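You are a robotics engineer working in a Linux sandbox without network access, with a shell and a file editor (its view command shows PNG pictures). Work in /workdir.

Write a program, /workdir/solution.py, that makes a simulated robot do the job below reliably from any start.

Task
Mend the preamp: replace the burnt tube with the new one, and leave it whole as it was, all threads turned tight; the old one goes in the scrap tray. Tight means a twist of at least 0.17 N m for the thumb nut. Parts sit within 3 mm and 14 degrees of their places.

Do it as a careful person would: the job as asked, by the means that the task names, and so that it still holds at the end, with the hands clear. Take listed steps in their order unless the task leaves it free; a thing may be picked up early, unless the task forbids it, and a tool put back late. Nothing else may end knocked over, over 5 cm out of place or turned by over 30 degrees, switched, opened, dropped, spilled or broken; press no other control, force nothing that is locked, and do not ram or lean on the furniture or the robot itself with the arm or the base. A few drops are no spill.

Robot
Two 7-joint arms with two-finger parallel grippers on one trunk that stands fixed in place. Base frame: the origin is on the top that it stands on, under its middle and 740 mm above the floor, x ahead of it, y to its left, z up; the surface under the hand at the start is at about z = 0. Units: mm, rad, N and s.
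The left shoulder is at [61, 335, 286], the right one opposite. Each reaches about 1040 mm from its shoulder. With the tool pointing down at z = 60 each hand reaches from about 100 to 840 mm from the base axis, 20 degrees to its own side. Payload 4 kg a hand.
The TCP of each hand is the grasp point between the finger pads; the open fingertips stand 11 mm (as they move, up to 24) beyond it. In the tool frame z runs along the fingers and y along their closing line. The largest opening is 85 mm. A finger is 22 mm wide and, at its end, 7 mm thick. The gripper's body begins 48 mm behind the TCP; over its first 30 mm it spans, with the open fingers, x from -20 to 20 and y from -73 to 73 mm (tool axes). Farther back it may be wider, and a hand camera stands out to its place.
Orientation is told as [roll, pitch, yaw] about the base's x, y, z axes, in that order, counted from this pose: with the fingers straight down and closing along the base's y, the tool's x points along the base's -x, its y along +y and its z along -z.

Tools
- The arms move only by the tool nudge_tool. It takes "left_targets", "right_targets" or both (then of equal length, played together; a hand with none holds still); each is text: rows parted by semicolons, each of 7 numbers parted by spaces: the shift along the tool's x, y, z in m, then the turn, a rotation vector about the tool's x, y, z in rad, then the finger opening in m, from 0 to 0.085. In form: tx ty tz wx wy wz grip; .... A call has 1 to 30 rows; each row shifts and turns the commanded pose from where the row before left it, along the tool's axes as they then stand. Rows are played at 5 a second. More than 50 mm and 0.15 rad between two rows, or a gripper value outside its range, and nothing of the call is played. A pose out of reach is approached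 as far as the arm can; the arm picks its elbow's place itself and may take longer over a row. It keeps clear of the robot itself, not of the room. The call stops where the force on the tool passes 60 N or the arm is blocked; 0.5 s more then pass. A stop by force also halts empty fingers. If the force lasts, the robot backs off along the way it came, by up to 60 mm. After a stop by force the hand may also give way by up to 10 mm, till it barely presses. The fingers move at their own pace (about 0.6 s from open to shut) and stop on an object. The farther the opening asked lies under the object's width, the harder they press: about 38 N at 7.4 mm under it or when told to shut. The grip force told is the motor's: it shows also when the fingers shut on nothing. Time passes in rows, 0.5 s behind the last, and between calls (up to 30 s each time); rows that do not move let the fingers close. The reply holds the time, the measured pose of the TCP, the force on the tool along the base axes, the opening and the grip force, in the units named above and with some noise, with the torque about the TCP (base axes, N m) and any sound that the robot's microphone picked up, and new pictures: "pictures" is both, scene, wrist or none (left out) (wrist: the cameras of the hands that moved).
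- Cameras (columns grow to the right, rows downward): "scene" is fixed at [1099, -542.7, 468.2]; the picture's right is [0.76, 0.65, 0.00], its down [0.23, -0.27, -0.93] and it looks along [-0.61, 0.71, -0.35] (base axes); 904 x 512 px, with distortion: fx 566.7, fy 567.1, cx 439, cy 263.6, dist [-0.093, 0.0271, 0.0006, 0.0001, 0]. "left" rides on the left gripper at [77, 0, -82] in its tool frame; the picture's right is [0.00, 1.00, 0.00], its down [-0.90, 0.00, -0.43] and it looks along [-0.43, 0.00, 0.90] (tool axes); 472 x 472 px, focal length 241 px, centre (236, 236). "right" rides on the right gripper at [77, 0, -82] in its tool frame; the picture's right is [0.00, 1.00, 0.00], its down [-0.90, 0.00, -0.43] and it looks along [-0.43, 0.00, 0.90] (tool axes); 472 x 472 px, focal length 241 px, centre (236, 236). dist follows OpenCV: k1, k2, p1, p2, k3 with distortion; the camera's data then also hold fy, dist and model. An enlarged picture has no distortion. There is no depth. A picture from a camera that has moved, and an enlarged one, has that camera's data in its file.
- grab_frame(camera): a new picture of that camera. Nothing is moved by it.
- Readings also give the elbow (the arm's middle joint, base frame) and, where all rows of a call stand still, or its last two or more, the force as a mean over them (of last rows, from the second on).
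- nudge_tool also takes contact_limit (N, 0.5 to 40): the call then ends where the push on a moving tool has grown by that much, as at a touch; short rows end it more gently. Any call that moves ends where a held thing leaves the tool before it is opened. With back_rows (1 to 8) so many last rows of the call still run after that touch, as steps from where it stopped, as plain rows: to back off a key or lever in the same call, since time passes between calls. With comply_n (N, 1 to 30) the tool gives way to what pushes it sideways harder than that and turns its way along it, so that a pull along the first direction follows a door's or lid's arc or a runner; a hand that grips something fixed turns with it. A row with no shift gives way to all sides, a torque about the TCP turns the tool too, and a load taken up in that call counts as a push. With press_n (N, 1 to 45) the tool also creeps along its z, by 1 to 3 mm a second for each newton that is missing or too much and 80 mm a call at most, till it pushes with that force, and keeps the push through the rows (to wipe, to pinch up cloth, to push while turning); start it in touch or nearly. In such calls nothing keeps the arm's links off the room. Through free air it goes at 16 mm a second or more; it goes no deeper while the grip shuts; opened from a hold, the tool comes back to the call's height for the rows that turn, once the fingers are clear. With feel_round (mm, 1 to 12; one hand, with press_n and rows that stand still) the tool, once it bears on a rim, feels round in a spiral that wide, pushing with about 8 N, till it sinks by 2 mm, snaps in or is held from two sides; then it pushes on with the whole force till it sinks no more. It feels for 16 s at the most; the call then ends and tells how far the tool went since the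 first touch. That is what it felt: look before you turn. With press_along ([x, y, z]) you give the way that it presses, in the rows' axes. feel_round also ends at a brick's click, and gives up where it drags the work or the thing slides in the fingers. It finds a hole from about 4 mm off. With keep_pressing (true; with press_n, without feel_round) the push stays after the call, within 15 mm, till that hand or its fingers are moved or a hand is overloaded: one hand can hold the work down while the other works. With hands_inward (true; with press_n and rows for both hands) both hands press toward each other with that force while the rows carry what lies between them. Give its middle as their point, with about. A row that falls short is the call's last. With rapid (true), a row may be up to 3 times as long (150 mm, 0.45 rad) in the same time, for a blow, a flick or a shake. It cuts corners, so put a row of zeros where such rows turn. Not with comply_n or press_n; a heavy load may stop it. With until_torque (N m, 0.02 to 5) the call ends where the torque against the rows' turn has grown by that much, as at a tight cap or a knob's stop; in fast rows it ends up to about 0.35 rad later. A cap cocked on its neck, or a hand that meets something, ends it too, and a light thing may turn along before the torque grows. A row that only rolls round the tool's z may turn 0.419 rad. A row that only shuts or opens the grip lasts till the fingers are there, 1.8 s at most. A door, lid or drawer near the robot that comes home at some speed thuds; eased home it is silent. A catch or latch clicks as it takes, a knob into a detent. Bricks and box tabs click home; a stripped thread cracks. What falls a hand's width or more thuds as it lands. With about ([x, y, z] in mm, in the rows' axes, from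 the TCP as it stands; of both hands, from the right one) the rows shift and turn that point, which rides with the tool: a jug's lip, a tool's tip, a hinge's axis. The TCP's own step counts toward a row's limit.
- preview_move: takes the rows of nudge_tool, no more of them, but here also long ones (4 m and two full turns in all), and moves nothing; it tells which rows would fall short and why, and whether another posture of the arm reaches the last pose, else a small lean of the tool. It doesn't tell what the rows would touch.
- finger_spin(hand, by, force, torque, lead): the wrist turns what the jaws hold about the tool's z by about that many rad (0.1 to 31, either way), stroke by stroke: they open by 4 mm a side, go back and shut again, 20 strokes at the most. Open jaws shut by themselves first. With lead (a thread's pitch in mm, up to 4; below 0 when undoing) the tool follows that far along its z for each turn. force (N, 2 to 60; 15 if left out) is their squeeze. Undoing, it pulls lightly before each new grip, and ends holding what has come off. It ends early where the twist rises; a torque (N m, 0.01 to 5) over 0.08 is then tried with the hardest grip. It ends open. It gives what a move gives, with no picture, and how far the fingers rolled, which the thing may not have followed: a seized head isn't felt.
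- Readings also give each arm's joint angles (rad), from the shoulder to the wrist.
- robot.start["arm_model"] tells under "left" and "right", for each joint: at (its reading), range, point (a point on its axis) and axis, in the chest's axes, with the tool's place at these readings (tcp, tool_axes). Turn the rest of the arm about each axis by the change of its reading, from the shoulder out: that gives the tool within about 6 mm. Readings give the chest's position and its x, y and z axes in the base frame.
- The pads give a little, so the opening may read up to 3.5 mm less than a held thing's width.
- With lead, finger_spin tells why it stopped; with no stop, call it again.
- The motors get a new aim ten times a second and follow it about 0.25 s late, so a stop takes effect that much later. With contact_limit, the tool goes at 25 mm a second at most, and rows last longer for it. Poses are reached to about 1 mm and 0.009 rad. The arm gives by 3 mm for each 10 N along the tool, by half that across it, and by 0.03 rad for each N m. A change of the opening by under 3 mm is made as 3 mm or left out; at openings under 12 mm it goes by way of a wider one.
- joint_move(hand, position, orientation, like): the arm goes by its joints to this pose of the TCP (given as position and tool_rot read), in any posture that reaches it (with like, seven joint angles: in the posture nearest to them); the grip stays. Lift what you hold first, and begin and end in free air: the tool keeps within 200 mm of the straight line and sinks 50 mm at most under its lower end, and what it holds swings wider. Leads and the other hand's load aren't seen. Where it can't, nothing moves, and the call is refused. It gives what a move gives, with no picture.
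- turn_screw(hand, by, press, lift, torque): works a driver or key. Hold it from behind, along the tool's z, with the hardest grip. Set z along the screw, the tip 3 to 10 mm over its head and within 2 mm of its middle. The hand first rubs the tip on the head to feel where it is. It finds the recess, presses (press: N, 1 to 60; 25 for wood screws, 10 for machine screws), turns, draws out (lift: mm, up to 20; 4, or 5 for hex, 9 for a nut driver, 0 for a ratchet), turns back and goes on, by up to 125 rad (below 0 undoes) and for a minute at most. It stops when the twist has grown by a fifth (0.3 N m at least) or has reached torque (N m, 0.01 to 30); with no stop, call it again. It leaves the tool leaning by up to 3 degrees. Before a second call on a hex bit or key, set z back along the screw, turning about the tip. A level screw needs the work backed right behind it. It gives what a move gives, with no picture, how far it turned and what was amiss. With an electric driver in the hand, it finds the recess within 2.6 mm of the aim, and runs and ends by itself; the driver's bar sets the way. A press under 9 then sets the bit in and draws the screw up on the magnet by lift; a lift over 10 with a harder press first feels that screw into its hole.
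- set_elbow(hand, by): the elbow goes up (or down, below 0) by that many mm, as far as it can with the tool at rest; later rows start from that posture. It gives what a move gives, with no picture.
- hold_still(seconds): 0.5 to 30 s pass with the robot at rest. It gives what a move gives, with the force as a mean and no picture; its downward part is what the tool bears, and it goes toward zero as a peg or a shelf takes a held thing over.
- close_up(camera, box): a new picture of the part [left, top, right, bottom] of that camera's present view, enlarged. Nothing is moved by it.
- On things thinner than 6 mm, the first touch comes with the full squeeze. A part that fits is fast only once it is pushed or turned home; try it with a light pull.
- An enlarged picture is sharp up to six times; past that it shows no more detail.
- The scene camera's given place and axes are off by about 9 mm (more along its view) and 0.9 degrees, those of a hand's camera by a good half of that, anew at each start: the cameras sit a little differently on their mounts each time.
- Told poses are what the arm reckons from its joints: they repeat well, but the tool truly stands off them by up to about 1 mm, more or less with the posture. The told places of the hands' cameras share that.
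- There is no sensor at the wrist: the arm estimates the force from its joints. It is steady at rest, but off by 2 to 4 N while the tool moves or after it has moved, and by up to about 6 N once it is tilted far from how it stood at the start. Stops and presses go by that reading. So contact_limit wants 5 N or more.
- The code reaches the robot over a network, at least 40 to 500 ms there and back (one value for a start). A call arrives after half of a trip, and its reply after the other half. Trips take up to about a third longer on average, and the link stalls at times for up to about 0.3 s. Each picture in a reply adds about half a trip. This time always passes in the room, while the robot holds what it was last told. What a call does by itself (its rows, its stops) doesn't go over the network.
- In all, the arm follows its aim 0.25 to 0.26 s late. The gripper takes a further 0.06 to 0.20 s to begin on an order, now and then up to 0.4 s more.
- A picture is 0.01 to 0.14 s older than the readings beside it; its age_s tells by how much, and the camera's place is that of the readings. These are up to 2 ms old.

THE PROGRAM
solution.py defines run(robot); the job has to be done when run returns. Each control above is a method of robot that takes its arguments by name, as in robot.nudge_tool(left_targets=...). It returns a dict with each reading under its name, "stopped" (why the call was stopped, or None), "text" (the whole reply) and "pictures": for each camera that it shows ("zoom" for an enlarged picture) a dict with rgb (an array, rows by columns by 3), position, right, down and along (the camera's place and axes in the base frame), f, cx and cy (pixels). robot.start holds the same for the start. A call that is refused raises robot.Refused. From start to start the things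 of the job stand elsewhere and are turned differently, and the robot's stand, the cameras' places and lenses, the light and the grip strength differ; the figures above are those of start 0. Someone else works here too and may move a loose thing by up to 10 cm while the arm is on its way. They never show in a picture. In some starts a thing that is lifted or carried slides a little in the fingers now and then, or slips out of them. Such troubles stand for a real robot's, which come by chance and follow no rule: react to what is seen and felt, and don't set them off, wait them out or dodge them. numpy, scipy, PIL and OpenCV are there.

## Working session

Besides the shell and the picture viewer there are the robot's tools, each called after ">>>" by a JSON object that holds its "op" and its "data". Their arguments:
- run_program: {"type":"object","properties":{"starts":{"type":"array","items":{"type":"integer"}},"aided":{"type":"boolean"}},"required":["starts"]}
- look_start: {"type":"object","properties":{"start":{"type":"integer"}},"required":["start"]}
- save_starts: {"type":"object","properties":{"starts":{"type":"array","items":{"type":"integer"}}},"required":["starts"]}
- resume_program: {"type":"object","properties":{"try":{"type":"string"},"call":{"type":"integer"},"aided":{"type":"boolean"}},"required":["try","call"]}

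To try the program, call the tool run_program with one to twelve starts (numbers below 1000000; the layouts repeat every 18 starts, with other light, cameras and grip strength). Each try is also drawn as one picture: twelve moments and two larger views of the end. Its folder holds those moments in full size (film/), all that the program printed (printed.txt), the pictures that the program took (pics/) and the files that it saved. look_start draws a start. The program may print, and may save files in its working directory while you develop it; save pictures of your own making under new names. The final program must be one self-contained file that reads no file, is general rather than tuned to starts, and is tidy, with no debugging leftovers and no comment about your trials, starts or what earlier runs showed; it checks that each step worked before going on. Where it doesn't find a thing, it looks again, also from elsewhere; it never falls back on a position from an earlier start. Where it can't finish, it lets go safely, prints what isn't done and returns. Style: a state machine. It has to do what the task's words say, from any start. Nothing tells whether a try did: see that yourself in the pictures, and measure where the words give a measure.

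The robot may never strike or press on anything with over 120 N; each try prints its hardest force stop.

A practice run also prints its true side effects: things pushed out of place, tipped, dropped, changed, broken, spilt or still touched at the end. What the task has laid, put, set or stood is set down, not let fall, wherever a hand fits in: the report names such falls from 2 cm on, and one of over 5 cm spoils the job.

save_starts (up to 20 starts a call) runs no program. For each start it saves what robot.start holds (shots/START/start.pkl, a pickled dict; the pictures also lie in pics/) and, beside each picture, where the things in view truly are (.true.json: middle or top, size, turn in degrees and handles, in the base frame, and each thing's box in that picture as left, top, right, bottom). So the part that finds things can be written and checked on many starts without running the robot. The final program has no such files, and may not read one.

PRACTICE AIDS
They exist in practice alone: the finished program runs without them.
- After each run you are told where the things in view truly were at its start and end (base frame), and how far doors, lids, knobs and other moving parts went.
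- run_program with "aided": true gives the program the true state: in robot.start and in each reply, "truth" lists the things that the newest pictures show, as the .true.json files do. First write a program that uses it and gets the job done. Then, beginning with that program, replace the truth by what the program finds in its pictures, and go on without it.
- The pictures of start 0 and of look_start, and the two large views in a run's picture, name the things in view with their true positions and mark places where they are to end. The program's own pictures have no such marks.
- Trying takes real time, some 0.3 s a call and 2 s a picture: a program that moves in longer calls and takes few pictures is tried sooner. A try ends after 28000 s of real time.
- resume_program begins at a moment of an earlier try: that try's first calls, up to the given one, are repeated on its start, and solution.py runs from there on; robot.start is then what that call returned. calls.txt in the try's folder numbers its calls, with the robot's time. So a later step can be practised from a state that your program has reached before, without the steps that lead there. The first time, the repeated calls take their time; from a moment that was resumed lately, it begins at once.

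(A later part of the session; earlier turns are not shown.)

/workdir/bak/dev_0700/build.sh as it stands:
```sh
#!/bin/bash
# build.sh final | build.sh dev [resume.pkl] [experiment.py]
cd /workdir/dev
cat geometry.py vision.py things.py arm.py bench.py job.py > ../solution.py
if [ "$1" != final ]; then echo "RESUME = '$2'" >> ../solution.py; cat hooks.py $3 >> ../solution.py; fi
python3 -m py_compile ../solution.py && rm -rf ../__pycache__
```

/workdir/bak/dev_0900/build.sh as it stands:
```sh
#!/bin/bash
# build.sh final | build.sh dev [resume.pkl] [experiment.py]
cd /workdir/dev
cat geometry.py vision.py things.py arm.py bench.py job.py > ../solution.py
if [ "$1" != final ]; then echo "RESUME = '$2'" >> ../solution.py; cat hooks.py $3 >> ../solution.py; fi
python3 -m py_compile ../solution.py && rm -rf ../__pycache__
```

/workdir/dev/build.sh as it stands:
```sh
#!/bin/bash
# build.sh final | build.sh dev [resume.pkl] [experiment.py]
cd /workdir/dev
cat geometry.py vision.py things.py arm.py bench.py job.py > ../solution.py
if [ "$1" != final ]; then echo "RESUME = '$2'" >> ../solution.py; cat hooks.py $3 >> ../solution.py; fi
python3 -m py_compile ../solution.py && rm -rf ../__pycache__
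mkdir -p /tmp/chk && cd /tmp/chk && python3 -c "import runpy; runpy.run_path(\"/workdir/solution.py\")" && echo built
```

```bash
cd /workdir/dev && cat bench.py
```

```text
# ---------------------------------------------------------------- looking, planning and carrying

class Bench:
    """What is known of the things on the bench, and the means to find and move them."""

    def __init__(self, robot):
        self.rig = Rig(robot)
        self.arms = self.rig.arms
        self.preamp, self.block, self.tray = Preamp("preamp"), Block("tube holder"), Tray("scrap tray")
        self.cage = Cage("cage", "fitted")
        self.nuts = [Nut("right thumb nut", "tight", -1), Nut("left thumb nut", "tight", 1)]
        self.new, self.good = Tube("new tube", "loose"), Tube("good tube", "plugged")
        self.old = BurntTube("burnt tube", "plugged")
        self.things = [self.preamp, self.block, self.tray, self.cage, self.new, self.good, self.old] + self.nuts
        self.station = None

    # Obstacles

    def boxes(self, *ignored):
        return [box for thing in self.things if thing.frame and thing.status != "lost" and thing not in ignored
                for box in thing.boxes(thing.frame)]

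    def furniture(self, sunk=0.0):
        """The table, the work board and the leaflet that leans behind it."""
        table = Box(ORIGIN, (-2000, -2000, -100), (2000, 2000, -sunk))
        if self.station is None:
            return [table, Box(ORIGIN, (-2000, -2000, 0), (2000, 2000, 270))]
        return [table, Box(self.station, (-165, -260, -50), (175, 280, BOARD_TOP - sunk)),
                Box(self.station.moved((-205, 10, 0), (0, -0.5, 0)), (-60, -215, -30), (0, 215, 305))]

    def obstacles(self, *ignored):
        studs = [Stud.boxes(self.preamp.stud(side))[0] for side in (-1, 1) if self.preamp.frame]
        return self.furniture(2.5) + self.boxes(*ignored) + studs

    def floor(self, point):
        """The height of what a small thing would lie on at this place."""
        boxes = self.furniture()[:2]
        boxes += [thing.boxes(thing.frame)[0] for thing in (self.preamp, self.tray) if thing.frame]
        tops = [box.frame(0, 0, box.high[2])[2] for box in boxes]
        return max(top for box, top in zip(boxes, tops) if box.distance(at_height(point, top - 1)) < 0)

    # Moving about

    def margin(self, arm, pose, opening, boxes, extra=None, lift=40.0):
        """How comfortable a working pose is; below zero it cannot be taken."""
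        ease = arm.ease(pose, pose.lifted(lift))
        if ease < 0:
            return ease - 50
        room = arm.room(pose, opening, boxes, extra)
        return 4 * min(room, 4.5) + (0.3 * min(ease, 50) if room > 0 else 0)

    def travel(self, arm, goal, grip=None):
        """Takes a hand up, across and down to a pose, as low as is safe, with the other hand at home."""
        for other in self.arms:
            if other is not arm and np.linalg.norm(other.aim.p - other.home.p) > 10:
                self.fly(other, other.home)
        self.fly(arm, goal, grip)

    def fly(self, arm, goal, grip=None):
        if arm.contorted() and not arm.load:
            arm.unwind()
        grip = arm.grip if grip is None else grip
        opening = arm.opening if arm.load else grip
        extra = np.vstack([arm.load.points(arm.hold) + slide * UP for slide in (0, 10)]) if arm.load else None
        boxes, routes = self.obstacles(), []
        for height in np.arange(min(arm.aim.p[2], goal.p[2]), 440, 12.0):
            up, over = arm.raised(arm.aim, height), arm.raised(goal, height)
            poses = [up] + arm.path(up, over, 20.0)
            room = min(arm.room(pose, opening, boxes, extra) for pose in poses)
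            routes.append((min(room, arm.ease(*poses, passing=True) + 15), -height, up, over))
            if routes[-1][0] > (16 if arm.load else 6):
                break
        margin, _, up, over = max(routes, key=lambda route: route[:2])
        if margin < 0:
            raise Trouble(f"there is no free way for the {arm.side} hand")
        if grip != arm.grip and up is not arm.aim:
            arm.move(up)
        arm.grip = grip
        arm.move(up, over, goal)

    def nearest_arm(self, point):
        """The arm at work if it reaches a place well, else the one that reaches it better."""
        def merit(arm):
            above = Frame(point + 130 * UP, hand_down(bearing(point - arm.shoulder)))
            return arm.ease(above) + 60 * (np.linalg.norm(arm.aim.p - arm.home.p) > 10)
        return max(self.arms, key=merit)

    def hover(self, arm, point, distance, roll=0.0, aside=0.0):
        """Brings the open hand's camera over a place."""
        boxes = self.obstacles()
        for extra in np.arange(0, 300, 15.0):
            pose = arm.vantage(point, distance + extra, roll).moved((aside, 0, 0))
            if arm.room(pose, WIDE_OPEN, boxes) > 10:
                break
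        if arm.ease(pose) < 0:
            raise Trouble(f"the {arm.side} hand cannot look there")
        self.travel(arm, pose, WIDE_OPEN)

    # Looking

    def locate(self, thing, views, guess, spread, reaches, about=None):
        """Fits a thing's outline near a guess; spread allows shifts and turns along the axes of about."""
        about = about or guess
        local, spread, others = about.inverse() @ guess, np.array(spread, float), self.boxes(thing)
        free = np.eye(6)[spread > 0]

        def place(values):
            return about.moved(*(values @ free).reshape(2, 3)) @ local

        values, share = fit(views, lambda values, view: thing.edges(view, place(values)).behind(view, others),
                            np.zeros(len(free)), spread[spread > 0], reaches)
        return place(values), share

    def best_fit(self, thing, view, guesses, spread, about=None):
        """Fits from the first guess, which is the likeliest, and unless that is good from the best of the others."""
        others = self.boxes(thing)

        def merit(frame, reach=thing.reaches[-1]):
            return support(view, thing.edges(view, frame).behind(view, others), reach) / view.scale(frame.p)

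        fits = [self.locate(thing, [view], guesses[0], spread, thing.reaches, about)]
        if fits[0][1] < thing.good_share:
            for guess in sorted(guesses[1:], key=lambda guess: -merit(guess, 3.0))[:thing.tries]:
                fits.append(self.locate(thing, [view], guess, spread, thing.reaches, about))
                if fits[-1][1] > 0.94:
                    break
        merits = [merit(frame) for frame, _ in fits]
        merits[0] += 0.15 * abs(merits[0])
        return fits[int(np.argmax(merits))]

    def candidates(self, thing, view, near, radius, count):
        """Free places near a point where a picture shows something like the thing at rest, best first."""
        found, others = [], self.boxes(thing)
        pitch = thing.grain * np.clip(radius / 100, 1 / 3, 1)
        for floor in thing.floors:
            for spot, score in search([view], thing.pattern(floor), near, radius, pitch, thing.turns,
                                      others + self.furniture()[2:], 6):
                frame = thing.resting(spot, self.floor)
                inside = thing.middle(frame) + 0.6 * (thing.points(frame, 6.0) - thing.middle(frame))
                free = thing is self.tray or all(box.distance(inside).min() > -1 for box in others)
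                on_table = -200 < self.station.into(spot.p)[0] < 215
                if score > thing.least_score and abs(self.floor(spot.p) - floor) < 20 and free and on_table:
                    found.append((score, frame))
        return [frame for _, frame in sorted(found, key=lambda entry: -entry[0])][:count]

    def recognise(self, thing, view, near, radius=25.0):
        """Fixes a thing's place if this close picture shows it near a point."""
        for guess in self.candidates(thing, view, near, radius, 1):
            frame, share = self.best_fit(thing, view, thing.variants(guess), thing.spread)
            if share > thing.least_share:
                thing.frame = frame
                return True
        return False

    def attempt(self, action, *arguments):
        """Tells whether an action worked."""
        try:
            action(*arguments)
            return True
        except Trouble as trouble:
            print(f"{action.__name__}: {trouble}")
            return False

    def look_at(self, point, distance):
        """A picture of a place from above."""
        arm = self.nearest_arm(point)
        self.hover(arm, point, distance)
        return arm.look()

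    def look_down(self, point, distance, roll):
        """Brings a camera over a place; gives its arm, or None if neither gets there."""
        for arm in sorted(self.arms, key=lambda arm: arm is not self.nearest_arm(point)):
            if not arm.load and self.attempt(self.hover, arm, point, distance, roll):
                return arm
        return None

    def find(self, thing, near):
        """Looks for a thing round a place and then all over the bench; gives the close picture of it."""
        before, thing.frame = thing.frame, None
        spots = [(0, -200), (0, 200), (110, 0), (0, -420), (0, 420), (-130, -150), (-130, 150), (170, -300), (170, 300)]
        spots = sorted((self.station(u, v, 20) for u, v in spots), key=lambda spot: np.linalg.norm(spot - near))
        try:
            for spot, roll in zip([at_height(near, 20)] + spots, itertools.cycle((0.0, 0.9, -0.9))):
                arm = self.look_down(spot, thing.survey_height, roll)
                for guess in self.candidates(thing, arm.look(), spot, 240, 2) if arm else []:
                    middle = thing.middle(guess)
                    arm = self.look_down(middle, 1.8 * thing.size, roll)
                    view = arm and arm.look(middle, thing.size + 15)
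                    if view and self.recognise(thing, view, middle):
                        return view
            raise Trouble(f"the {thing.name} is nowhere to be seen")
        finally:
            thing.frame = thing.frame or before

    def see_preamp(self, view, reaches=(8, 5, 3, 1.5, 1, 0.7)):
        """Follows the preamp, which creeps under the work, with all that is mounted on it."""
        before = self.preamp.frame
        frame, share = self.locate(self.preamp, [view], before, (3, 3, 0, 0, 0, 0.02), reaches)
        if share < 0.45:
            self.preamp.status = "lost"
            raise Trouble("the preamp is not where it was")
        self.shift_preamp(frame)

    def shift_preamp(self, frame):
        shift = frame @ self.preamp.frame.inverse()
        for thing in self.things[3:]:
            if thing.frame and self.floor(thing.frame.p) == DECK:
                thing.frame = shift @ thing.frame
        self.preamp.frame = frame

    def see_load(self, arm, view):
        """Measures how the held thing sits in the fingers, as it may have slid; gives the share that fits."""
        thing = arm.load
        slides = [(0, 0, 0), *itertools.product(range(-15, 16, 5), range(-4, 21, 4), thing.tilts)]
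        guesses = [view.tool.moved((x, 0, z), (0, tilt, 0)) @ arm.hold for x, z, tilt in slides]
        frame, share = self.best_fit(thing, view, guesses, thing.play, view.tool)
        if share > thing.least_share:
            arm.hold = view.tool.inverse() @ frame
        return share

    def see_nut_on_stud(self, arm, nut, height, doubt):
        """Measures a nut together with the chassis and the cage under it; gives its top's height."""
        start = self.preamp.frame.moved((0, nut.side * STUD_SPAN, 0))
        view = arm.look(start(0, nut.side * 8, 72), 52)

        def places(values):
            stud = start.moved((*values[:2], 0), (0, 0, values[2]))
            preamp = stud.moved((0, -nut.side * STUD_SPAN, 0))
            return preamp, preamp.moved((*values[3:5], DECK)), stud.lifted(values[5])

        def outline(values, view):
            preamp, cage, top = places(values)
            return Edges.joined(self.preamp.edges(view, preamp).behind(view, self.cage.boxes(cage) + nut.boxes(top)),
                                self.cage.edges(view, cage).behind(view, nut.boxes(top)), nut.edges(view, top))

        values, _ = fit([view], outline, [0, 0, 0, 0, 0, height], [3, 3, 0.015, 0.5, 0.5, doubt],
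                        (6, 4, 2.5, 1.5, 1, 0.6, 0.4))
        preamp, cage, top = places(values)
        if self.locate(nut, [view], top, (0.2, 0.2, 0, 0, 0, 0), (0.5,))[1] < nut.least_share:
            raise Trouble(f"the {nut.name} is not seen on its stud")
        self.shift_preamp(preamp)
        self.cage.frame, nut.frame = cage, top
        return values[5]

    # Carrying

    def descend(self, arm, pose, slack=3.0):
        """Lowers the open hand round a thing, feeling its way."""
        arm.settle(pose.lifted(arm.aim.p[2] - pose.p[2]), 0.5)
        arm.feel(pose.p[2] - arm.aim.p[2], limit=9.0, step=4.0)
        if arm.tool.p[2] > pose.p[2] + slack:
            arm.move(pose.lifted(45))
            raise Trouble("something is in the way of the fingers")

    def lower(self, arm, places, clearance, slack, tolerance=0.4, limit=7.0):
        """Feels the load down at one place after another, until it bears no higher than the slack allows."""
        for place in places:
            pose = arm.carrying(place)
            arm.settle(pose.lifted(clearance), tolerance)
            stopped = arm.feel(pose.p[2] - 6 - arm.aim.p[2], limit)
            if arm.tool.p[2] < pose.p[2] + slack:
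                return
            if "blocked" in stopped:
                break
            self.rise(arm, 4)
        self.rise(arm, 25)
        raise Trouble(f"the {arm.load.name} does not go down into its place")

    def rise(self, arm, height):
        arm.move(arm.raised(arm.aim, arm.aim.p[2] + height), step=12.0)

    def best_place(self, arm, grasp, thing, frames, boxes):
        """Of these frames of a thing, the one where a grasp is most comfortable, after its margin."""
        margins = [self.margin(arm, (frame @ grasp).lifted(1), thing.gap(grasp), boxes) for frame in frames]
        return max(margins), frames[int(np.argmax(margins))]

    def room_for(self, arm, frames):
        """The best of these frames for the load as it now sits in the fingers; None if the arm fits at none."""
        boxes, raised = self.obstacles(), [frame.lifted(4) for frame in frames]
        margin, frame = self.best_place(arm, arm.hold.inverse(), arm.load, raised, boxes) if frames else (-1, None)
        return frame.lifted(-4) if margin >= 0 else None

    def plan_carry(self, thing, grasps, sources, targets):
        """The best arm, grasp, first frame and last frame to take a thing from one place to another."""
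        boxes, plans = self.obstacles(thing), []
        for arm, (drawback, grasp) in itertools.product(self.arms, grasps if targets else []):
            first, source = self.best_place(arm, grasp, thing, sources, boxes)
            last, target = self.best_place(arm, grasp, thing, targets, boxes) if first >= 0 else (first, None)
            if last >= 0:
                plans.append((min(first, last) + 0.1 * (first + last) - drawback, arm, grasp, source, target))
        return max(plans, key=lambda plan: plan[0])[1:] if plans else None

    def handy_beds(self, thing, slants, targets, beds):
        """Those places to lay a thing from which one grasp takes it on to a target."""
        boxes = self.obstacles(thing)
        ways = [(arm, grasp) for arm, (_, grasp) in itertools.product(self.arms, thing.grasps(slants))
                if self.best_place(arm, grasp, thing, targets, boxes)[0] > 15]
        return [bed for bed in beds if any(self.best_place(*way, thing, [bed], boxes)[0] > 15 for way in ways)]
```

```bash
cd /workdir/dev && sed -n 1,350p job.py
```

```text
# ---------------------------------------------------------------- the job

SWING, NUT_GRIP, NUT_HOLD, NUT_SINK = 0.6, 12.0, 9.5, 5.5
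PATIENCE, MOST_STEPS, PROOF_TWIST = 4, 120, 0.34
SEATED = DECK + FLANGE + NUT_HEIGHT
STROKE_RISE = 2 * SWING / (2 * math.pi)


class Job(Bench):
    """The state machine: each state is one checked step, and next_state reads what is still to do."""

    def __init__(self, robot):
        super().__init__(robot)
        self.surveyed, self.first_sight, self.burnt_side, self.second_goes = False, True, None, 3

    def next_state(self):
        if not self.surveyed:
            return self.survey,
        if "pop" in self.rig.listen():
            for tube in (self.new, self.good):
                tube.status = "unseated" if tube.status == "plugged" else tube.status
        inside = self.old.status == "plugged" or self.new.status != "plugged" or self.good.status != "plugged"
        if self.preamp.status == "lost":
            return self.refind_preamp,
        for arm in self.arms:
            if arm.load and arm.regrasp:
                return self.put_away, arm
            if arm.load and arm.target:
                return self.set_down, arm
            if arm.load in self.nuts:
                return (self.park_nut if inside or self.cage.status != "fitted" else self.start_nut), arm
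            if arm.load is self.cage:
                return (self.park_cage if inside else self.fit_cage), arm
            if arm.load is self.old:
                return self.scrap_old_tube, arm
            if arm.load is self.new:
                return self.plug_new_tube, arm
        for thing, state in zip([self.cage, self.new, self.old] + self.nuts,
                                [self.refind_cage] + [self.refind_tube] * 2 + [self.refind_nut] * 2):
            if thing.status == "lost":
                return state, thing
        for tube in (self.old, self.new):
            if tube.status == "loose":
                return self.fetch_tube, tube
        for nut in self.nuts:
            if nut.status == "loose":
                return self.fetch_nut, nut
        if inside:
            for nut in self.nuts:
                if nut.status in ("tight", "threaded"):
                    return self.unscrew_nut, nut
            if self.cage.status != "parked":
                return self.take_cage,
            if self.old.status == "plugged":
                return self.pull_old_tube,
            if self.new.status == "standing":
                return self.take_new_tube,
            return self.press_tube, self.new if self.new.status == "unseated" else self.good
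        if self.cage.status != "fitted":
            return self.take_cage,
        for nut in self.nuts:
            if nut.status != "tight":
                return (self.screw_nut if nut.status == "threaded" else self.take_nut), nut
        return None

    def run(self):
        setbacks = collections.Counter()
        for _ in range(MOST_STEPS):
            step = self.next_state()
            if step is None or setbacks[step] > PATIENCE:
                break
            if not self.attempt(*step):
                setbacks[step] += 1
                for arm in self.arms:
                    arm.regrasp = True
        for arm in sorted(self.arms, key=lambda arm: not arm.load):
            if arm.load and not self.attempt(self.put_away, arm) and arm.load:
                self.attempt(self.let_go, arm)
            self.attempt(self.fly, arm, arm.home) or self.attempt(arm.unwind)
        self.report()

    def report(self):
        wanted = {self.old: "scrapped", self.new: "plugged", self.good: "plugged", self.cage: "fitted",
                  self.nuts[0]: "tight", self.nuts[1]: "tight"}
        left = [f"the {thing.name} is {thing.status}, not {status}" for thing, status in wanted.items()
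                if thing.status != status]
        print("Not done: " + "; ".join(left) + "." if left else "The preamp is mended.")

    # Getting to know the bench

    def survey(self):
        views = [arm.view(arm.lens) for arm in self.arms]
        for arm in self.arms:
            arm.unwind()
        self.station = None
        for arm in self.arms + [None]:
            frame, score = search(views, self.preamp.pattern(0), vec(500, 0, 0), 350, 10, self.preamp.turns)[0]
            if score > 0.4 and self.first_sight or arm is None:
                break
            self.travel(arm, Frame((470, 120 * arm.sign, 400), hand_down(-0.6 * arm.sign)), WIDE_OPEN)
            views.append(arm.look())
        self.first_sight = False
        self.mount_on(frame)
        self.station = frame
        views = [view for arm in self.arms[::-1] for view in self.calibrate(arm)]
        self.station = self.preamp.frame
        for thing, side in ((self.block, -1), (self.tray, 1)):
            near = self.station(0, 205 * side, 20)
            around = near + circle(0.7 * thing.size, 0.0, 12)
            views.sort(key=lambda view: np.linalg.norm(view.eye - near) - 900 * view.shows(around, self.boxes()).mean())
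            if not any(self.recognise(thing, view, near, 110) for view in views):
                self.find(thing, near)
        self.surveyed = True

    def mount_on(self, frame):
        """Places the preamp with its cage and nuts."""
        self.preamp.frame, self.cage.frame = frame, frame.lifted(DECK)
        for nut in self.nuts:
            nut.frame = frame.moved((0, nut.side * STUD_SPAN, SEATED))

    def calibrate(self, arm):
        """Finds how a hand's camera sits on its mount, from three looks at the preamp."""
        start, views = self.preamp.frame, []
        for roll, distance in ((1.1, 220), (0, 150), (-1.1, 150)):
            self.hover(arm, start(-20, 60 * arm.sign, 70), distance, roll * arm.sign)
            views.append(arm.look())

        def outline(values, view):
            view.place(values[:6])
            self.mount_on(start.moved((*values[6:8], 0), (0, 0, values[8])))
            return Edges.joined(*(thing.edges(view, thing.frame).behind(view, self.boxes(thing))
                                  for thing in [self.preamp, self.cage] + self.nuts))

        values, share = np.zeros(9), 0.0
        for shift in near_by(ORIGIN, 14.0) + near_by(ORIGIN, 26.0, 0.5) + near_by(ORIGIN, 7.0):
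            found = fit(views, outline, np.r_[np.zeros(6), values[6:] + shift.p],
                        (5, 5, 8, 0.007, 0.007, 0.007, 12, 12, 0.07), (18, 14, 10, 10, 7, 7, 4, 4, 2.5, 1.5, 1, 1))
            values, share = max((values, share), found, key=lambda entry: entry[1])
            if share > 0.85:
                break
        for view in views:
            outline(values, view)
        if share < 0.68:
            raise Trouble("the preamp's outline does not fit")
        arm.mount, around = values[:6], self.preamp.frame.out(border((-150, -155), (95, 155), BOARD_TOP, 15.0))
        board = np.vstack([view.colours(around)[view.shows(around, self.boxes())] for view in views])
        gain = BOARD_COLOUR / np.median(board, axis=0)
        arm.gain[:] = gain / np.prod(gain) ** (1 / 3)
        return views

    def refind_preamp(self):
        """Looks for the preamp from above, with a free hand, when a close look has missed it."""
        middle = self.preamp.frame(-30, 0, DECK)
        arm = min(self.arms, key=lambda arm: (arm.load is not None, np.linalg.norm(middle - arm.shoulder)))
        self.hover(arm, middle, 260)
        view = arm.look()
        guess, _ = search([view], self.preamp.pattern(0), middle, 160, 8, self.preamp.turns)[0]
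        frame, share = self.locate(self.preamp, [view], guess, (10, 10, 0, 0, 0, 0.06), (16, 12, 8, 5, 3, 1.5, 1))
        if share < 0.45:
            raise Trouble("the preamp is not to be seen")
        self.shift_preamp(frame)
        self.preamp.status = None

    # Getting rid of a load

    def put_away(self, arm):
        """Sets the load down on a safe place, from where it can be taken anew."""
        thing = arm.load
        if thing in (self.new, self.old):
            holder = self.round_about(self.block.frame) if thing is self.new else []
            arm.target = self.room_for(arm, self.tube_beds(thing, arm.aim.p)) or self.room_for(arm, holder)
        if arm.target:
            self.set_down(arm)
        elif thing in self.nuts:
            self.park_nut(arm)
        elif thing is self.cage:
            self.park_cage(arm)
        else:
            raise Trouble(f"there is no place to put the {thing.name}")

    def let_go(self, arm):
        """Lowers the load until it bears on something, and opens the hand there."""
        arm.feel(20 - arm.aim.p[2], step=4.0)
        arm.release(arm.load.gap(arm.hold.inverse()), "loose")
        self.rise(arm, 50)

    # Things that lie about

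    @staticmethod
    def round_about(frame):
        return [frame.moved((0, 0, 0), (0, 0, angle)) for angle in np.radians(np.arange(0, 360, 20))]

    def free_spots(self, thing, near):
        """Places on the board with room all round them for a thing, the nearest to a point first."""
        spots = [self.station(u, v, BOARD_TOP) for u, v in
                 ((110, -190), (-95, -195), (115, -90), (115, 20), (115, 130), (125, 200), (-115, 190))]
        free = [spot for spot in spots if min(box.distance(spot) for box in self.boxes(thing)) > thing.size / 2 + 28]
        return sorted(free or spots, key=lambda spot: np.linalg.norm(spot - near))

    def tube_goals(self, tube):
        return self.round_about(self.block.frame) if tube is self.new else self.tray_beds()

    def tube_beds(self, tube, near):
        """Ways for a tube to lie on the board so that one grasp takes it on to the holder or the tray."""
        beds = [lying(*(spot + BASE_RADIUS * UP), self.station.yaw + k * SQUARE)
                for spot in self.free_spots(tube, near) for k in range(4)]
        return self.handy_beds(tube, [1.3, 1.05], self.tube_goals(tube), beds)

    def fetch_tube(self, tube):
        """Picks up a lying tube for the holder or the tray, or failing that to lay it more handily."""
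        view = self.find(tube, tube.middle(tube.frame) if tube.frame else self.block.frame.p)
        flat = [SQUARE, 1.3, 1.85, 1.05]
        slants = [1.3, 1.05, SQUARE] if tube is self.new else flat
        plan = self.plan_carry(tube, tube.grasps(slants), [tube.frame], self.tube_goals(tube))
        if plan is None:
            beds = self.tube_beds(tube, tube.frame.p)
            plan = (self.plan_carry(tube, tube.grasps(flat), [tube.frame], beds)
                    or self.plan_carry(tube, tube.end_grasps(), [tube.frame], beds))
        elif tube is self.old:
            plan = (*plan[:3], None)
        self.pick_up(tube, plan, view)

    def plan_nut(self, nut):
        """How to stand a stray nut upright, or turn it a quarter nearer to that, or at least get it into the open."""
        sources, slants = self.round_about(nut.frame), [0.0, 0.95, 0.6]
        spots = [spot for spot in self.free_spots(nut, nut.frame.p) if self.nut_grasp(nut, spot + NUT_HEIGHT * UP)]
        upright, sideways, inverted = ([nut.tipped(spot, tilt, yaw) for spot in spots[:2]
                                        for yaw in np.radians(np.arange(0, 360, 30))] for tilt in (0, SQUARE, math.pi))
        return (self.plan_carry(nut, nut.grasps(slants), sources, upright)
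                or self.plan_carry(nut, nut.grasps([2.2, 2.55, SQUARE, 1.2, 1.9]), sources,
                                   self.handy_beds(nut, slants[1:], upright, sideways))
                or self.plan_carry(nut, nut.tight_grasps(), sources, (upright + sideways + inverted)[::2]))

    def fetch_nut(self, nut):
        view = self.find(nut, nut.middle(nut.frame))
        self.pick_up(nut, self.plan_nut(nut), view)

    def pick_up(self, thing, plan, first_view):
        if plan is None:
            raise Trouble(f"the fingers find no room round the {thing.name}")
        arm, grasp, source, target = plan
        above, wide = (source @ grasp).lifted(40), thing.gap(grasp, 20)
        self.travel(arm, above, wide if arm.room(above, wide, self.obstacles(thing)) > 0 else thing.gap(grasp))
        view = arm.look(thing.middle(source), thing.size + 5)
        frame, share = self.locate(thing, [view], source, thing.spread, thing.reaches)
        if share < 0.42 or np.linalg.norm(thing.middle(frame) - thing.middle(source)) > 7:
            raise Trouble(f"the {thing.name} is no longer where it was seen")
        both, share = self.locate(thing, [first_view, view], frame, (4, 4, 4, 0.1, 0.1, 0), thing.reaches[2:])
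        thing.frame, arm.grip = both if share > 0.42 else frame, thing.gap(grasp)
        self.descend(arm, thing.frame @ grasp)
        arm.seize(thing, target)
        self.rise(arm, 16)

    def set_down(self, arm):
        """Sets a nut down, stands a tube in the holder or lays it on the board."""
        thing, target = arm.load, arm.target
        places = near_by(target, 5.0, arm.carrying(target).yaw)
        self.travel(arm, arm.carrying(target).lifted(42))
        if thing in self.nuts:
            self.see_load(arm, arm.look(thing.middle(arm.tool @ arm.hold), 35))
            self.lower(arm, places, 8, 6.0, 0.8)
            arm.release(thing.gap(arm.hold.inverse(), 14), "lost")
        elif target.R[2, 2] > 0.5:
            self.check_hold(arm)
            self.lower(arm, places, 18, 6.0, 0.8)
            arm.release(thing.gap(arm.hold.inverse(), 14), "standing")
            thing.frame = target
        else:
            self.lower(arm, places, 42, 20.0, 1.5, 20.0)  # The firm touch levels a tube that hangs askew.
            arm.release(thing.gap(arm.hold.inverse(), 14), "loose")
        self.rise(arm, 70)

    def check_hold(self, arm):
        """Refuses a tube that has slid: seen end on, its new slant cannot be told well enough to stand it up."""
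        tube, taken = arm.load, arm.hold
        share = self.see_load(arm, arm.look(tube.middle(arm.tool @ taken), tube.size + 10))
        moved = np.linalg.norm(tube.points(arm.hold) - tube.points(taken), axis=1).max()
        if (share < 0.68 or moved > 7) and not arm.regrasp and self.second_goes:
            arm.hold, self.second_goes = taken, self.second_goes - 1
            raise Trouble(f"the {tube.name} has slid in the fingers")
        if arm.hold.R[:, 2] @ taken.R[:, 2] > 0.995 and not self.room_for(arm, [arm.target]):
            arm.hold = Frame(arm.hold.p, taken.R)  # So slight a lean rights itself on the holder.
        if not self.room_for(arm, [arm.target]):
            raise Trouble(f"the arm has no room to stand the {tube.name} up")

    def refind_tube(self, tube):
        """Finds out whether a tube that has left the fingers stands in its socket or elsewhere, or lies."""
        near, socket = tube.middle(tube.frame), self.preamp.socket(self.burnt_side or 0)
        self.clear_hands()
        if tube.frame.R[2, 2] > 0.7:
            on_pins = level(*near[:2], self.floor(near) + SPIGOT, 0)
            seats = [seat for seat in (self.block.frame, socket) if np.hypot(*(seat.p - near)[:2]) < 40]
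            guesses = [guess for seat in seats + [on_pins] for guess in near_by(seat, 6.0) + near_by(seat, 11.0, 0.5)]
            arm = self.nearest_arm(near)
            self.hover(arm, tube.middle(guesses[0]), 95, aside=30)
            frame, share = self.best_fit(tube, arm.look(tube.middle(guesses[0]), 70), guesses, (3, 3, 3, 0.05, 0.05, 0))
            if share > 0.62:
                in_socket = np.hypot(*(frame.p - socket.p)[:2]) < 4
                tube.frame = frame
                tube.status = "plugged" if tube is self.old else "unseated" if in_socket else "standing"
                return
        tube.status = "missing" if tube is self.old else "lost"
        self.find(tube, near)
        in_tray = (abs(self.tray.frame.into(tube.middle(tube.frame))) < (55, 40, 25)).all()
        tube.status = "scrapped" if in_tray and tube is self.old else "loose"

    def clear_hands(self):
        """Draws a hand that has lost its load straight up out of the way."""
        for arm in self.arms:
            if arm.aim.p[2] < 260:
                self.rise(arm, 45)

    # Thumb nuts

    def nut_pose(self, nut, height, roll=0.0):
        """The tool over a stud with its camera away from the cage, to grip a nut whose top is this high."""
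        stud = self.preamp.stud(nut.side)
        return Frame(at_height(stud.p, height + NUT_GRIP), hand_down(stud.yaw + nut.side * math.pi / 2 + roll))

    def nut_arm(self, nut):
        poses = [self.nut_pose(nut, height, roll) for height in (SEATED, SEATED + 45) for roll in (-SWING, 0, SWING)]
        return max(self.arms, key=lambda arm: arm.ease(*poses))

    def reach_nut(self, nut, height, doubt):
        """Brings the open fingers round a nut on its stud; gives the arm and the nut's height."""
        arm = self.nut_arm(nut)
        self.travel(arm, self.nut_pose(nut, height + 22), NUT_GAP + 4)
        self.see_preamp(arm.look(), (8, 5, 3, 1.5))
        height = self.see_nut_on_stud(arm, nut, height, doubt)
        arm.grip = NUT_GAP
        self.descend(arm, self.nut_pose(nut, height))
        return arm, height

    def strokes(self, arm, nut, height, way, count):
        """Turns a nut off (way 1) or on (-1) by short strokes that keep clear of the cage; ends gripping it."""
        for first in range(0, count, 3):
            rows = []
            for _ in range(min(3, count - first)):
                rows += arm.rest(1, NUT_GAP) + arm.roll(self.nut_pose(nut, height, -way * SWING))
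                rows += arm.rest(1) + arm.rest(1, 0.0)
                height = max(height + way * STROKE_RISE, SEATED)
                rows += arm.roll(self.nut_pose(nut, height, way * SWING)) + arm.rest(1)
            if arm.play(rows) or abs(arm.opening - nut.width) > 2:
                arm.set_grip(NUT_GAP)
                self.rise(arm, 25)
                raise Trouble(f"the {nut.name} could not be turned")
        return height
```

```bash
cd /workdir/dev && sed -n 351,701p job.py
```

```text
    def check_nut(self, arm, nut, height):
        """Lets go of a nut on its stud and measures its height."""
        arm.set_grip(NUT_GAP)
        arm.play(arm.roll(self.nut_pose(nut, height)) + arm.rest(2))
        return self.see_nut_on_stud(arm, nut, height, 1.5)

    def unscrew_nut(self, nut):
        arm, height = self.reach_nut(nut, nut.frame.p[2], 0.3 if nut.status == "tight" else 1.5)
        nut.status = "threaded"
        for _ in range(14):
            count = int(np.clip(math.ceil((SEATED + 5.8 - height) / STROKE_RISE), 3, 12))
            height = self.check_nut(arm, nut, self.strokes(arm, nut, height, 1, count))
            if height > SEATED + 4.5:
                pose = self.nut_pose(nut, height + NUT_HOLD - NUT_GRIP)
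                arm.settle(pose, 0.6)
                arm.seize(nut)
                low = arm.tool.p[2]
                arm.play(arm.line(arm.aim.lifted(3.5)) + arm.rest(2))
                if arm.tool.p[2] - low > 2.2 and not arm.feel(12.0, limit=9.0, step=3.0):
                    return
                arm.move(pose)
                arm.release(NUT_GAP, "threaded")
        raise Trouble(f"the {nut.name} does not come off")

    def nut_grasps(self, top):
        return [Frame(top + NUT_HOLD * UP, hand_down(self.preamp.frame.yaw + angle))
                for angle in np.radians(np.arange(0, 360, 30))]

    def nut_grasp(self, nut, top):
        """The best grasp on an upright nut by the arm that works its stud; None if there is no room for one."""
        arm, boxes, yaw = self.nut_arm(nut), self.obstacles(nut), self.nut_pose(nut, SEATED).yaw
        margins = {pose: self.margin(arm, pose.lifted(4), NUT_GAP, boxes) for pose in self.nut_grasps(top)}
        return max((pose for pose in margins if margins[pose] >= 0), default=None,
                   key=lambda pose: min(margins[pose], 15) - abs(wrap(pose.yaw - yaw)))

    def park_nut(self, arm):
        nut = arm.load
        boxes = self.obstacles()
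        spots = [(35, 110), (-38, 105), (35, 85), (90, 160), (-100, 160)]
        options = []
        for rank, (u, v) in enumerate(spots):
            spot = self.preamp.frame(u, v * nut.side, 0)
            for pose in self.nut_grasps(at_height(spot, self.floor(spot) + NUT_HEIGHT)):
                away = abs(wrap(pose.yaw - arm.aim.yaw))
                margin = self.margin(arm, pose.lifted(4), NUT_GAP, boxes, nut.points(arm.hold) - 3 * UP)
                options.append((min(margin, 15) - 2 * rank - away, pose))
        pose = max(options, key=lambda option: option[0])[1]
        self.travel(arm, pose.lifted(20))
        self.see_load(arm, arm.look(nut.middle(arm.tool @ arm.hold), 35))
        place = level(*pose.lifted(-NUT_HOLD).p, (arm.aim @ arm.hold).yaw)
        self.lower(arm, [place], 8, 6.0, 1.0)
        arm.release(NUT_GAP, "parked")
        nut.frame = level(*nut.frame.p[:2], place.p[2], 0)
        self.rise(arm, 30)

    def refind_nut(self, nut):
        """Finds out whether a nut that has left the fingers sits on its stud, stands upright or lies astray."""
        self.clear_hands()
        self.find(nut, nut.frame.p)
        top, tilt = nut.frame.p, math.acos(min(nut.frame.R[2, 2], 1))
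        standing = self.floor(top) + NUT_HEIGHT
        if tilt < 0.2 and np.hypot(*(self.preamp.stud(nut.side).p - top)[:2]) < 3 and top[2] > SEATED:
            nut.frame, nut.status = level(*top, 0), "threaded"
        elif tilt < 0.14 and abs(top[2] - standing) < 4:
            nut.frame, nut.status = level(*top[:2], standing, 0), "parked"
        else:
            nut.status = "loose"

    def take_nut(self, nut):
        arm, pose = self.nut_arm(nut), self.nut_grasp(nut, nut.frame.p)
        try:
            if pose is None:
                raise Trouble(f"the {nut.name} cannot be taken from above where it is")
            self.travel(arm, pose.lifted(25), NUT_GAP + 8)
            frame, share = self.best_fit(nut, arm.look(nut.frame.p, 30), near_by(nut.frame, 3.5), (2, 2, 0, 0, 0, 0))
            if share < 0.65:
                raise Trouble(f"the {nut.name} is no longer as it was seen")
            nut.frame, arm.grip = level(*frame.p, pose.yaw), NUT_GAP
            self.descend(arm, Frame(nut.frame.p + NUT_HOLD * UP, pose.R))
        except Trouble:
            nut.status = "loose"
            raise
        arm.seize(nut)
        self.rise(arm, 10)

    def start_nut(self, arm):
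        nut, stud = arm.load, Stud("stud")
        self.travel(arm, self.nut_pose(nut, STUD_TOP + NUT_HEIGHT + 30))
        self.see_preamp(arm.look(), (8, 5, 3, 1.5))
        guess = self.preamp.stud(nut.side)
        view = arm.look(guess.p + 18 * UP, 42)
        self.see_load(arm, view)
        tip, share = self.locate(stud, [view], guess, (1.5, 1.5, 0, 0, 0, 0), (2, 1.2, 0.7, 0.4))
        if share > 0.5:
            self.shift_preamp(Frame(self.preamp.frame.p + tip.p - guess.p, self.preamp.frame.R))
        place = level(*self.preamp.stud(nut.side).p[:2], SEATED + 6, (arm.aim @ arm.hold).yaw)
        self.lower(arm, near_by(place, 1.4, place.yaw), 11, 2.5)
        arm.release(NUT_GAP, "threaded")

    def tighten(self, arm, nut):
        """Pulls a seated nut up with the fingertips right down on the flange, where they bear best.

        Tells whether the wrist's twist has twice risen to well over what counts as tight.
        """
        proofs, start = 0, self.nut_pose(nut, SEATED, SWING)
        for _ in range(5):
            arm.play(arm.roll(start) + arm.line(start.lifted(-NUT_SINK)) + arm.rest(2))
            reply = self.rig.call("finger_spin", hand=arm.side, by=0.4, force=30, torque=PROOF_TWIST, lead=1.0)
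            arm.aim = arm.tool
            proofs += "torque asked for" in (reply["stopped"] or "")
            if proofs == 2:
                return True
        return False

    def screw_nut(self, nut):
        arm, height = self.reach_nut(nut, nut.frame.p[2], 1.5)
        for _ in range(8):
            count = int(np.clip(math.ceil((height - SEATED) / STROKE_RISE) + 8, 6, 18))
            height = self.check_nut(arm, nut, self.strokes(arm, nut, height, -1, count))
            if height < SEATED + 1.2 and self.tighten(arm, nut):
                nut.status = "tight"
                self.rise(arm, 35)
                return
        raise Trouble(f"the {nut.name} does not get tight")

    # The cage

    def cage_spots(self):
        """Parking places in front of the preamp from which an upright hand can lift the cage again."""
        spots = [self.station.moved((u, v, BOARD_TOP)) for v in (0, -50, 50, -100, 100) for u in (112, 130)]
        return [spot for spot in spots if any(arm.ease((spot @ grasp).lifted(140)) > 5 for arm, grasp
                                              in itertools.product(self.arms, self.cage.top_grasps()))] or spots

    def plan_cage(self, arms, grasps):
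        """The best margin, arm, grasp and parking place for carrying the cage between the preamp and the board."""
        cage, boxes, plans = self.cage, self.obstacles(self.cage), []
        seat, parked = self.preamp.frame.lifted(DECK), cage.status == "parked"
        for arm, grasp in itertools.product(arms, grasps):
            points = None if parked else grasp.into(cage.points(ORIGIN) + 10 * UP)
            for rank, spot in enumerate([cage.frame] if parked else self.cage_spots()):
                margin = min(self.margin(arm, spot @ grasp, CAGE_GAP, boxes, points, 140),
                             20 + 0.3 * arm.ease(seat @ grasp, (seat @ grasp).lifted(90)))
                plans.append((margin - 0.3 * rank, arm, grasp, spot))
        return max(plans, key=lambda plan: plan[0])

    def cage_grasp(self):
        """An arm and its grasp on the cage's top, leaning no more than the reach asks."""
        plans = []
        for lean in (0.0, 0.3, 0.55, 0.8):
            plans.append(self.plan_cage(self.arms, self.cage.top_grasps(lean)))
            if plans[-1][0] >= 0:
                break
        return max(plans, key=lambda plan: plan[0])[1:3]

    def refind_cage(self, cage):
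        """Finds out whether the cage sits on its studs, is perched on their tips, or stands somewhere else."""
        self.clear_hands()
        seat = self.preamp.frame.lifted(DECK)
        if np.hypot(*(cage.frame.p - seat.p)[:2]) < 60:
            view = self.look_at(seat(0, 0, CAGE_HEIGHT / 2), 170)
            perches = [seat.moved((0, 0, rise), (tilt, 0, yaw)) for yaw in (0, 0.06, -0.06)
                       for rise, tilt in ((0, 0), (8.5, 0.09), (8.5, -0.09), (17, 0))]
            guesses = [guess for perch in perches for guess in near_by(perch, 5.0)]
            frame, share = self.best_fit(cage, view, guesses, (3, 3, 4, 0.04, 0.04, 0.04))
            if share > 0.7:
                seated = np.linalg.norm(cage.points(frame) - cage.points(seat), axis=1).max() < 5
                cage.frame, cage.status = (seat, "fitted") if seated else (frame, "perched")
                return
        self.find(cage, cage.frame.p)
        cage.status = "parked"

    def take_cage(self):
        cage = self.cage
        if abs(wrap(cage.frame.yaw - self.preamp.frame.yaw)) > math.pi / 2:
            cage.frame = cage.frame.moved((0, 0, 0), (0, 0, math.pi))
        arm, grasp = self.cage_grasp()
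        self.travel(arm, (cage.frame @ grasp).lifted(54), CAGE_GAP)
        view = arm.look()
        guesses = [cage.frame.moved((0, along, 0)) for along in sorted(range(-96, 97, 4), key=abs)]
        frame, share = self.best_fit(cage, view, guesses, cage.spread)
        if share < cage.least_share or np.linalg.norm(frame.p - cage.frame.p) > 10:
            cage.status = "lost"
            raise Trouble("the cage is no longer where it was seen")
        cage.frame, status = frame, cage.status
        self.descend(arm, frame @ grasp)
        arm.seize(cage)
        arm.regrasp = grasp.R[2, 2] > -0.99  # From a leaning hand the cage hides the preamp.
        if status != "parked":
            for tube, side in ((self.old, 1), (self.good, -1)):
                tube.frame = tube.frame or self.preamp.socket(side)
            if arm.feel(24.0, limit=15.0, step=3.0):
                arm.move(frame @ grasp, step=5.0)
                arm.release(CAGE_GAP, status)
                self.rise(arm, 40)
                raise Trouble("the cage is caught")
        self.rise(arm, 20 if status == "parked" else 40)
        self.see_load(arm, arm.look())

    def park_cage(self, arm):
        spot = self.plan_cage([arm], [arm.hold.inverse()])[3]
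        self.travel(arm, arm.carrying(spot).lifted(25))
        self.see_load(arm, arm.look())
        self.lower(arm, [spot], 8, 5.0, 1.5)
        arm.release(CAGE_GAP, "parked")
        self.cage.frame = spot
        self.rise(arm, 50)

    def fit_cage(self, arm):
        self.travel(arm, arm.carrying(self.preamp.frame.lifted(152)))
        for height in (100, STUD_TOP + 5):
            view = arm.look()
            self.see_load(arm, view)
            self.cage.frame = view.tool @ arm.hold
            try:
                self.see_preamp(view)
            finally:
                self.cage.frame = None
            arm.move(arm.carrying(self.preamp.frame.lifted((arm.aim @ arm.hold).p[2])))
            arm.move(arm.carrying(self.preamp.frame.lifted(height)), step=8.0)
        seat = self.preamp.frame.lifted(DECK)
        twisted = [seat.moved((0, 0, 0), (0, 0, yaw)) for yaw in (0.016, -0.016)]
        self.lower(arm, near_by(seat, 1.5, seat.yaw + math.pi / 2) + twisted, 21, 3.0)
        arm.release(CAGE_GAP, "fitted")
        self.rise(arm, 50)

    # The tubes

    def tell_tubes_apart(self):
        """The burnt tube is the one whose mirrored dome has turned white."""
        view = self.look_at(self.preamp.frame(0, 0, 120), 110)
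        self.see_preamp(view)
        cap = np.vstack([circle(radius, GLASS_HEIGHT + math.sqrt(GLASS_RADIUS ** 2 - radius ** 2), 12)
                         for radius in (3, 6, 9)])
        pale = {side: np.median(view.colours(self.preamp.socket(side).out(cap)).min(axis=1)) for side in (-1, 1)}
        self.burnt_side = max(pale, key=pale.get)
        self.old.frame, self.good.frame = (self.preamp.socket(side * self.burnt_side) for side in (1, -1))

    def tray_beds(self):
        tray = self.tray.frame
        return [lying(*tray(0, 0, BASE_RADIUS), tray.yaw + angle) for angle in (0, math.pi)]

    def pull_old_tube(self):
        tube = self.old
        if not self.burnt_side:
            self.tell_tubes_apart()
        plan = self.plan_carry(tube, tube.grasps([0.87, 1.05, 0.7]), self.round_about(tube.frame), self.tray_beds())
        if plan is None:
            raise Trouble("no grasp leads from the burnt tube to the tray")
        arm, grasp, source, _ = plan
        self.travel(arm, (source @ grasp).lifted(45), TUBE_GAP)
        frame, share = self.locate(tube, [arm.look(tube.middle(source), 65)], source, (2, 2, 1, 0, 0, 0), tube.reaches)
        if share < 0.3:
            raise Trouble("the burnt tube is not where it was seen")
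        tube.frame = frame
        self.descend(arm, frame @ grasp)
        arm.seize(tube)
        try:
            arm.move(arm.aim.lifted(22), step=3.0)
        finally:
            self.rig.sounds = self.rig.listen()[1:]

    def scrap_old_tube(self, arm):
        tube, tray, boxes = self.old, self.tray, self.obstacles()

        def bed():
            return max(self.tray_beds(), key=lambda bed: self.margin(arm, arm.carrying(bed), TUBE_GAP, boxes))

        self.travel(arm, arm.carrying(bed()).lifted(60))
        frame, share = self.locate(tray, [arm.look()], tray.frame, tray.spread, (10, 8) + tray.reaches)
        if share > 0.7:
            tray.frame = frame
        else:
            self.find(tray, tray.frame.p)
            boxes = self.obstacles()
            self.travel(arm, arm.carrying(bed()).lifted(60))
        self.see_load(arm, arm.look(tube.middle(arm.tool @ arm.hold), 60))
        self.lower(arm, near_by(bed(), 10.0, bed().yaw)[:5], 42, 12.0, 1.5)
        arm.release(TUBE_GAP, "lost")
        self.refind_tube(tube)

    def take_new_tube(self):
        tube = self.new
        arm, views = self.nearest_arm(tube.frame.p), []
        frame, spread = level(*tube.frame.p, 0), (3, 3, 0.5, 0.02, 0.02, 0)
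        for roll in (0, 2.0, -2.0, -2.7, 2.7, 1.0, -1.0):
            self.hover(arm, tube.middle(frame), 85, roll, 30)
            views.append(arm.look(tube.middle(frame), 50))
            frame, share = self.best_fit(tube, views[-1], near_by(frame, 5.0), spread)
            if share < tube.least_share:
                tube.status = "lost"
                raise Trouble("the new tube does not stand where it was left")
            frame, _ = self.locate(tube, views, frame, spread, tube.reaches[2:])
            keyed = tube.keyed(views[-1], frame)
            tube.frame = keyed or frame
            if keyed:
                break
        else:
            raise Trouble("the new tube's key stripe is not seen")
        socket, boxes = self.preamp.socket(self.burnt_side), self.obstacles(tube)
        grasps = [Frame((0, 0, TUBE_HEIGHT - 5), hand_down(angle)) for angle in (0.5, -0.5, 0, 0.9, -0.9)]
        arm, grasp = max(itertools.product(self.arms, grasps), key=lambda plan: min(
            self.margin(plan[0], tube.frame @ plan[1], TUBE_GAP, boxes, lift=100),
            self.margin(plan[0], socket @ plan[1], TUBE_GAP, boxes, lift=100)))
        self.travel(arm, (tube.frame @ grasp).lifted(40), TUBE_GAP + 6)
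        view = arm.look(tube.middle(tube.frame), 50)
        tube.frame, share = self.locate(tube, [view], tube.frame, (2, 2, 0.5, 0.01, 0.01, 0), tube.reaches)
        if share < tube.least_share:
            tube.status = "lost"
            raise Trouble("the new tube is no longer where it was seen")
        self.descend(arm, tube.frame @ grasp)
        arm.seize(tube)
        self.rise(arm, 22)

    def plug_new_tube(self, arm):
        tube = self.new
        self.travel(arm, arm.carrying(self.preamp.socket(self.burnt_side)).lifted(34))
        self.see_preamp(arm.look())
        view = arm.look(tube.middle(arm.tool @ arm.hold), 50)
        self.see_load(arm, view)
        keyed = tube.keyed(view, view.tool @ arm.hold)
        if keyed:
            arm.hold = view.tool.inverse() @ keyed
        socket = self.preamp.socket(self.burnt_side)
        self.lower(arm, near_by(socket, 2.5, arm.aim.yaw)[:3], 16, 3.5)
        arm.feel(-24.0, limit=27.0)
        arm.release(TUBE_GAP - 2, "plugged" if "snap" in self.rig.sounds else "unseated")
        tube.frame = socket
        self.rise(arm, 45)

    def press_tube(self, tube):
        """Pushes a tube that is in its socket home with the shut fingertips."""
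        middle = self.preamp.frame(0, 0, 120)
        self.see_preamp(self.look_at(middle, 110))
        arm = self.nearest_arm(middle)
        tube.frame = self.preamp.socket(self.burnt_side if tube is self.new else -self.burnt_side)
        pose = Frame(tube.frame(0, 0, TUBE_HEIGHT + finger_length(0)), hand_down(bearing(middle - arm.shoulder)))
        self.travel(arm, pose.lifted(18), 0.0)
        arm.settle(pose.lifted(14))
        arm.feel(-20.0)
        inside = abs(arm.tool.p[2] - pose.p[2]) < 4
        if inside:
            arm.feel(-24.0, limit=25.0)
        self.rise(arm, 30)
        if not inside:
            tube.status = "lost" if tube is self.new else tube.status
            raise Trouble(f"the {tube.name} does not sit in its socket")
        tube.status = "plugged"


def run(robot):
    Job(robot).run()
```

```bash
cd /workdir/dev && cp -r /workdir/dev /workdir/bak/dev_1140 2>/dev/null; ./build.sh final && awk 'length>120' ../solution.py | wc -l && grep -n "open(\|pickle\|truth\|RESUME\|imwrite" ../solution.py; python3 -m pyflakes ../solution.py 2>&1 | head; wc -l ../solution.py; cat tr.sh; grep -n "c26[0-9]\|c30[0-9]\|c31[0-9]\|c32[0-9]\|c33[0-9]" /workdir/runs/092_start213/log.txt | head -60
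```

```text
built
0
python3.13: No module named pyflakes
2029 ../solution.py
#!/bin/bash
awk -v a=$2 -v b=$3 '{n=substr($1,2)+0; if (n>=a && n<=b) print}' /workdir/runs/$1/trace.txt | sed 's/nudge_tool//; s/the force on the tool changed by as much as was asked/touch/' | cut -c1-${4:-200}; echo
92:c268 t915 start_nut right
101:   c304 right [503.2 103.9 109.7] [-0.5  1.1  0.7] 24.8  stopped in row 4 (right hand): touch
102:   c311 right [504.5 105.5 107.9] [-1.3  0.3 -0.5] 24.8  stopped in row 6 (right hand): touch
103:   !! c313 the left thumb nut does not go down into its place
104:c313 t984 put_away right
106:   c318 right [539.3 120.8  93.4] [ 2.4 -0.4  1.7] 24.8  stopped in row 9 (right hand): touch
107:c320 t996 take_nut left thumb nut
109:c326 t1006 start_nut right
113:   c331 right [504.  105.3  97.8] [ 1.1 -1.   0.9] 24.8  stopped in row 12 (right hand): touch
114:c332 t1016 screw_nut left thumb nut
```

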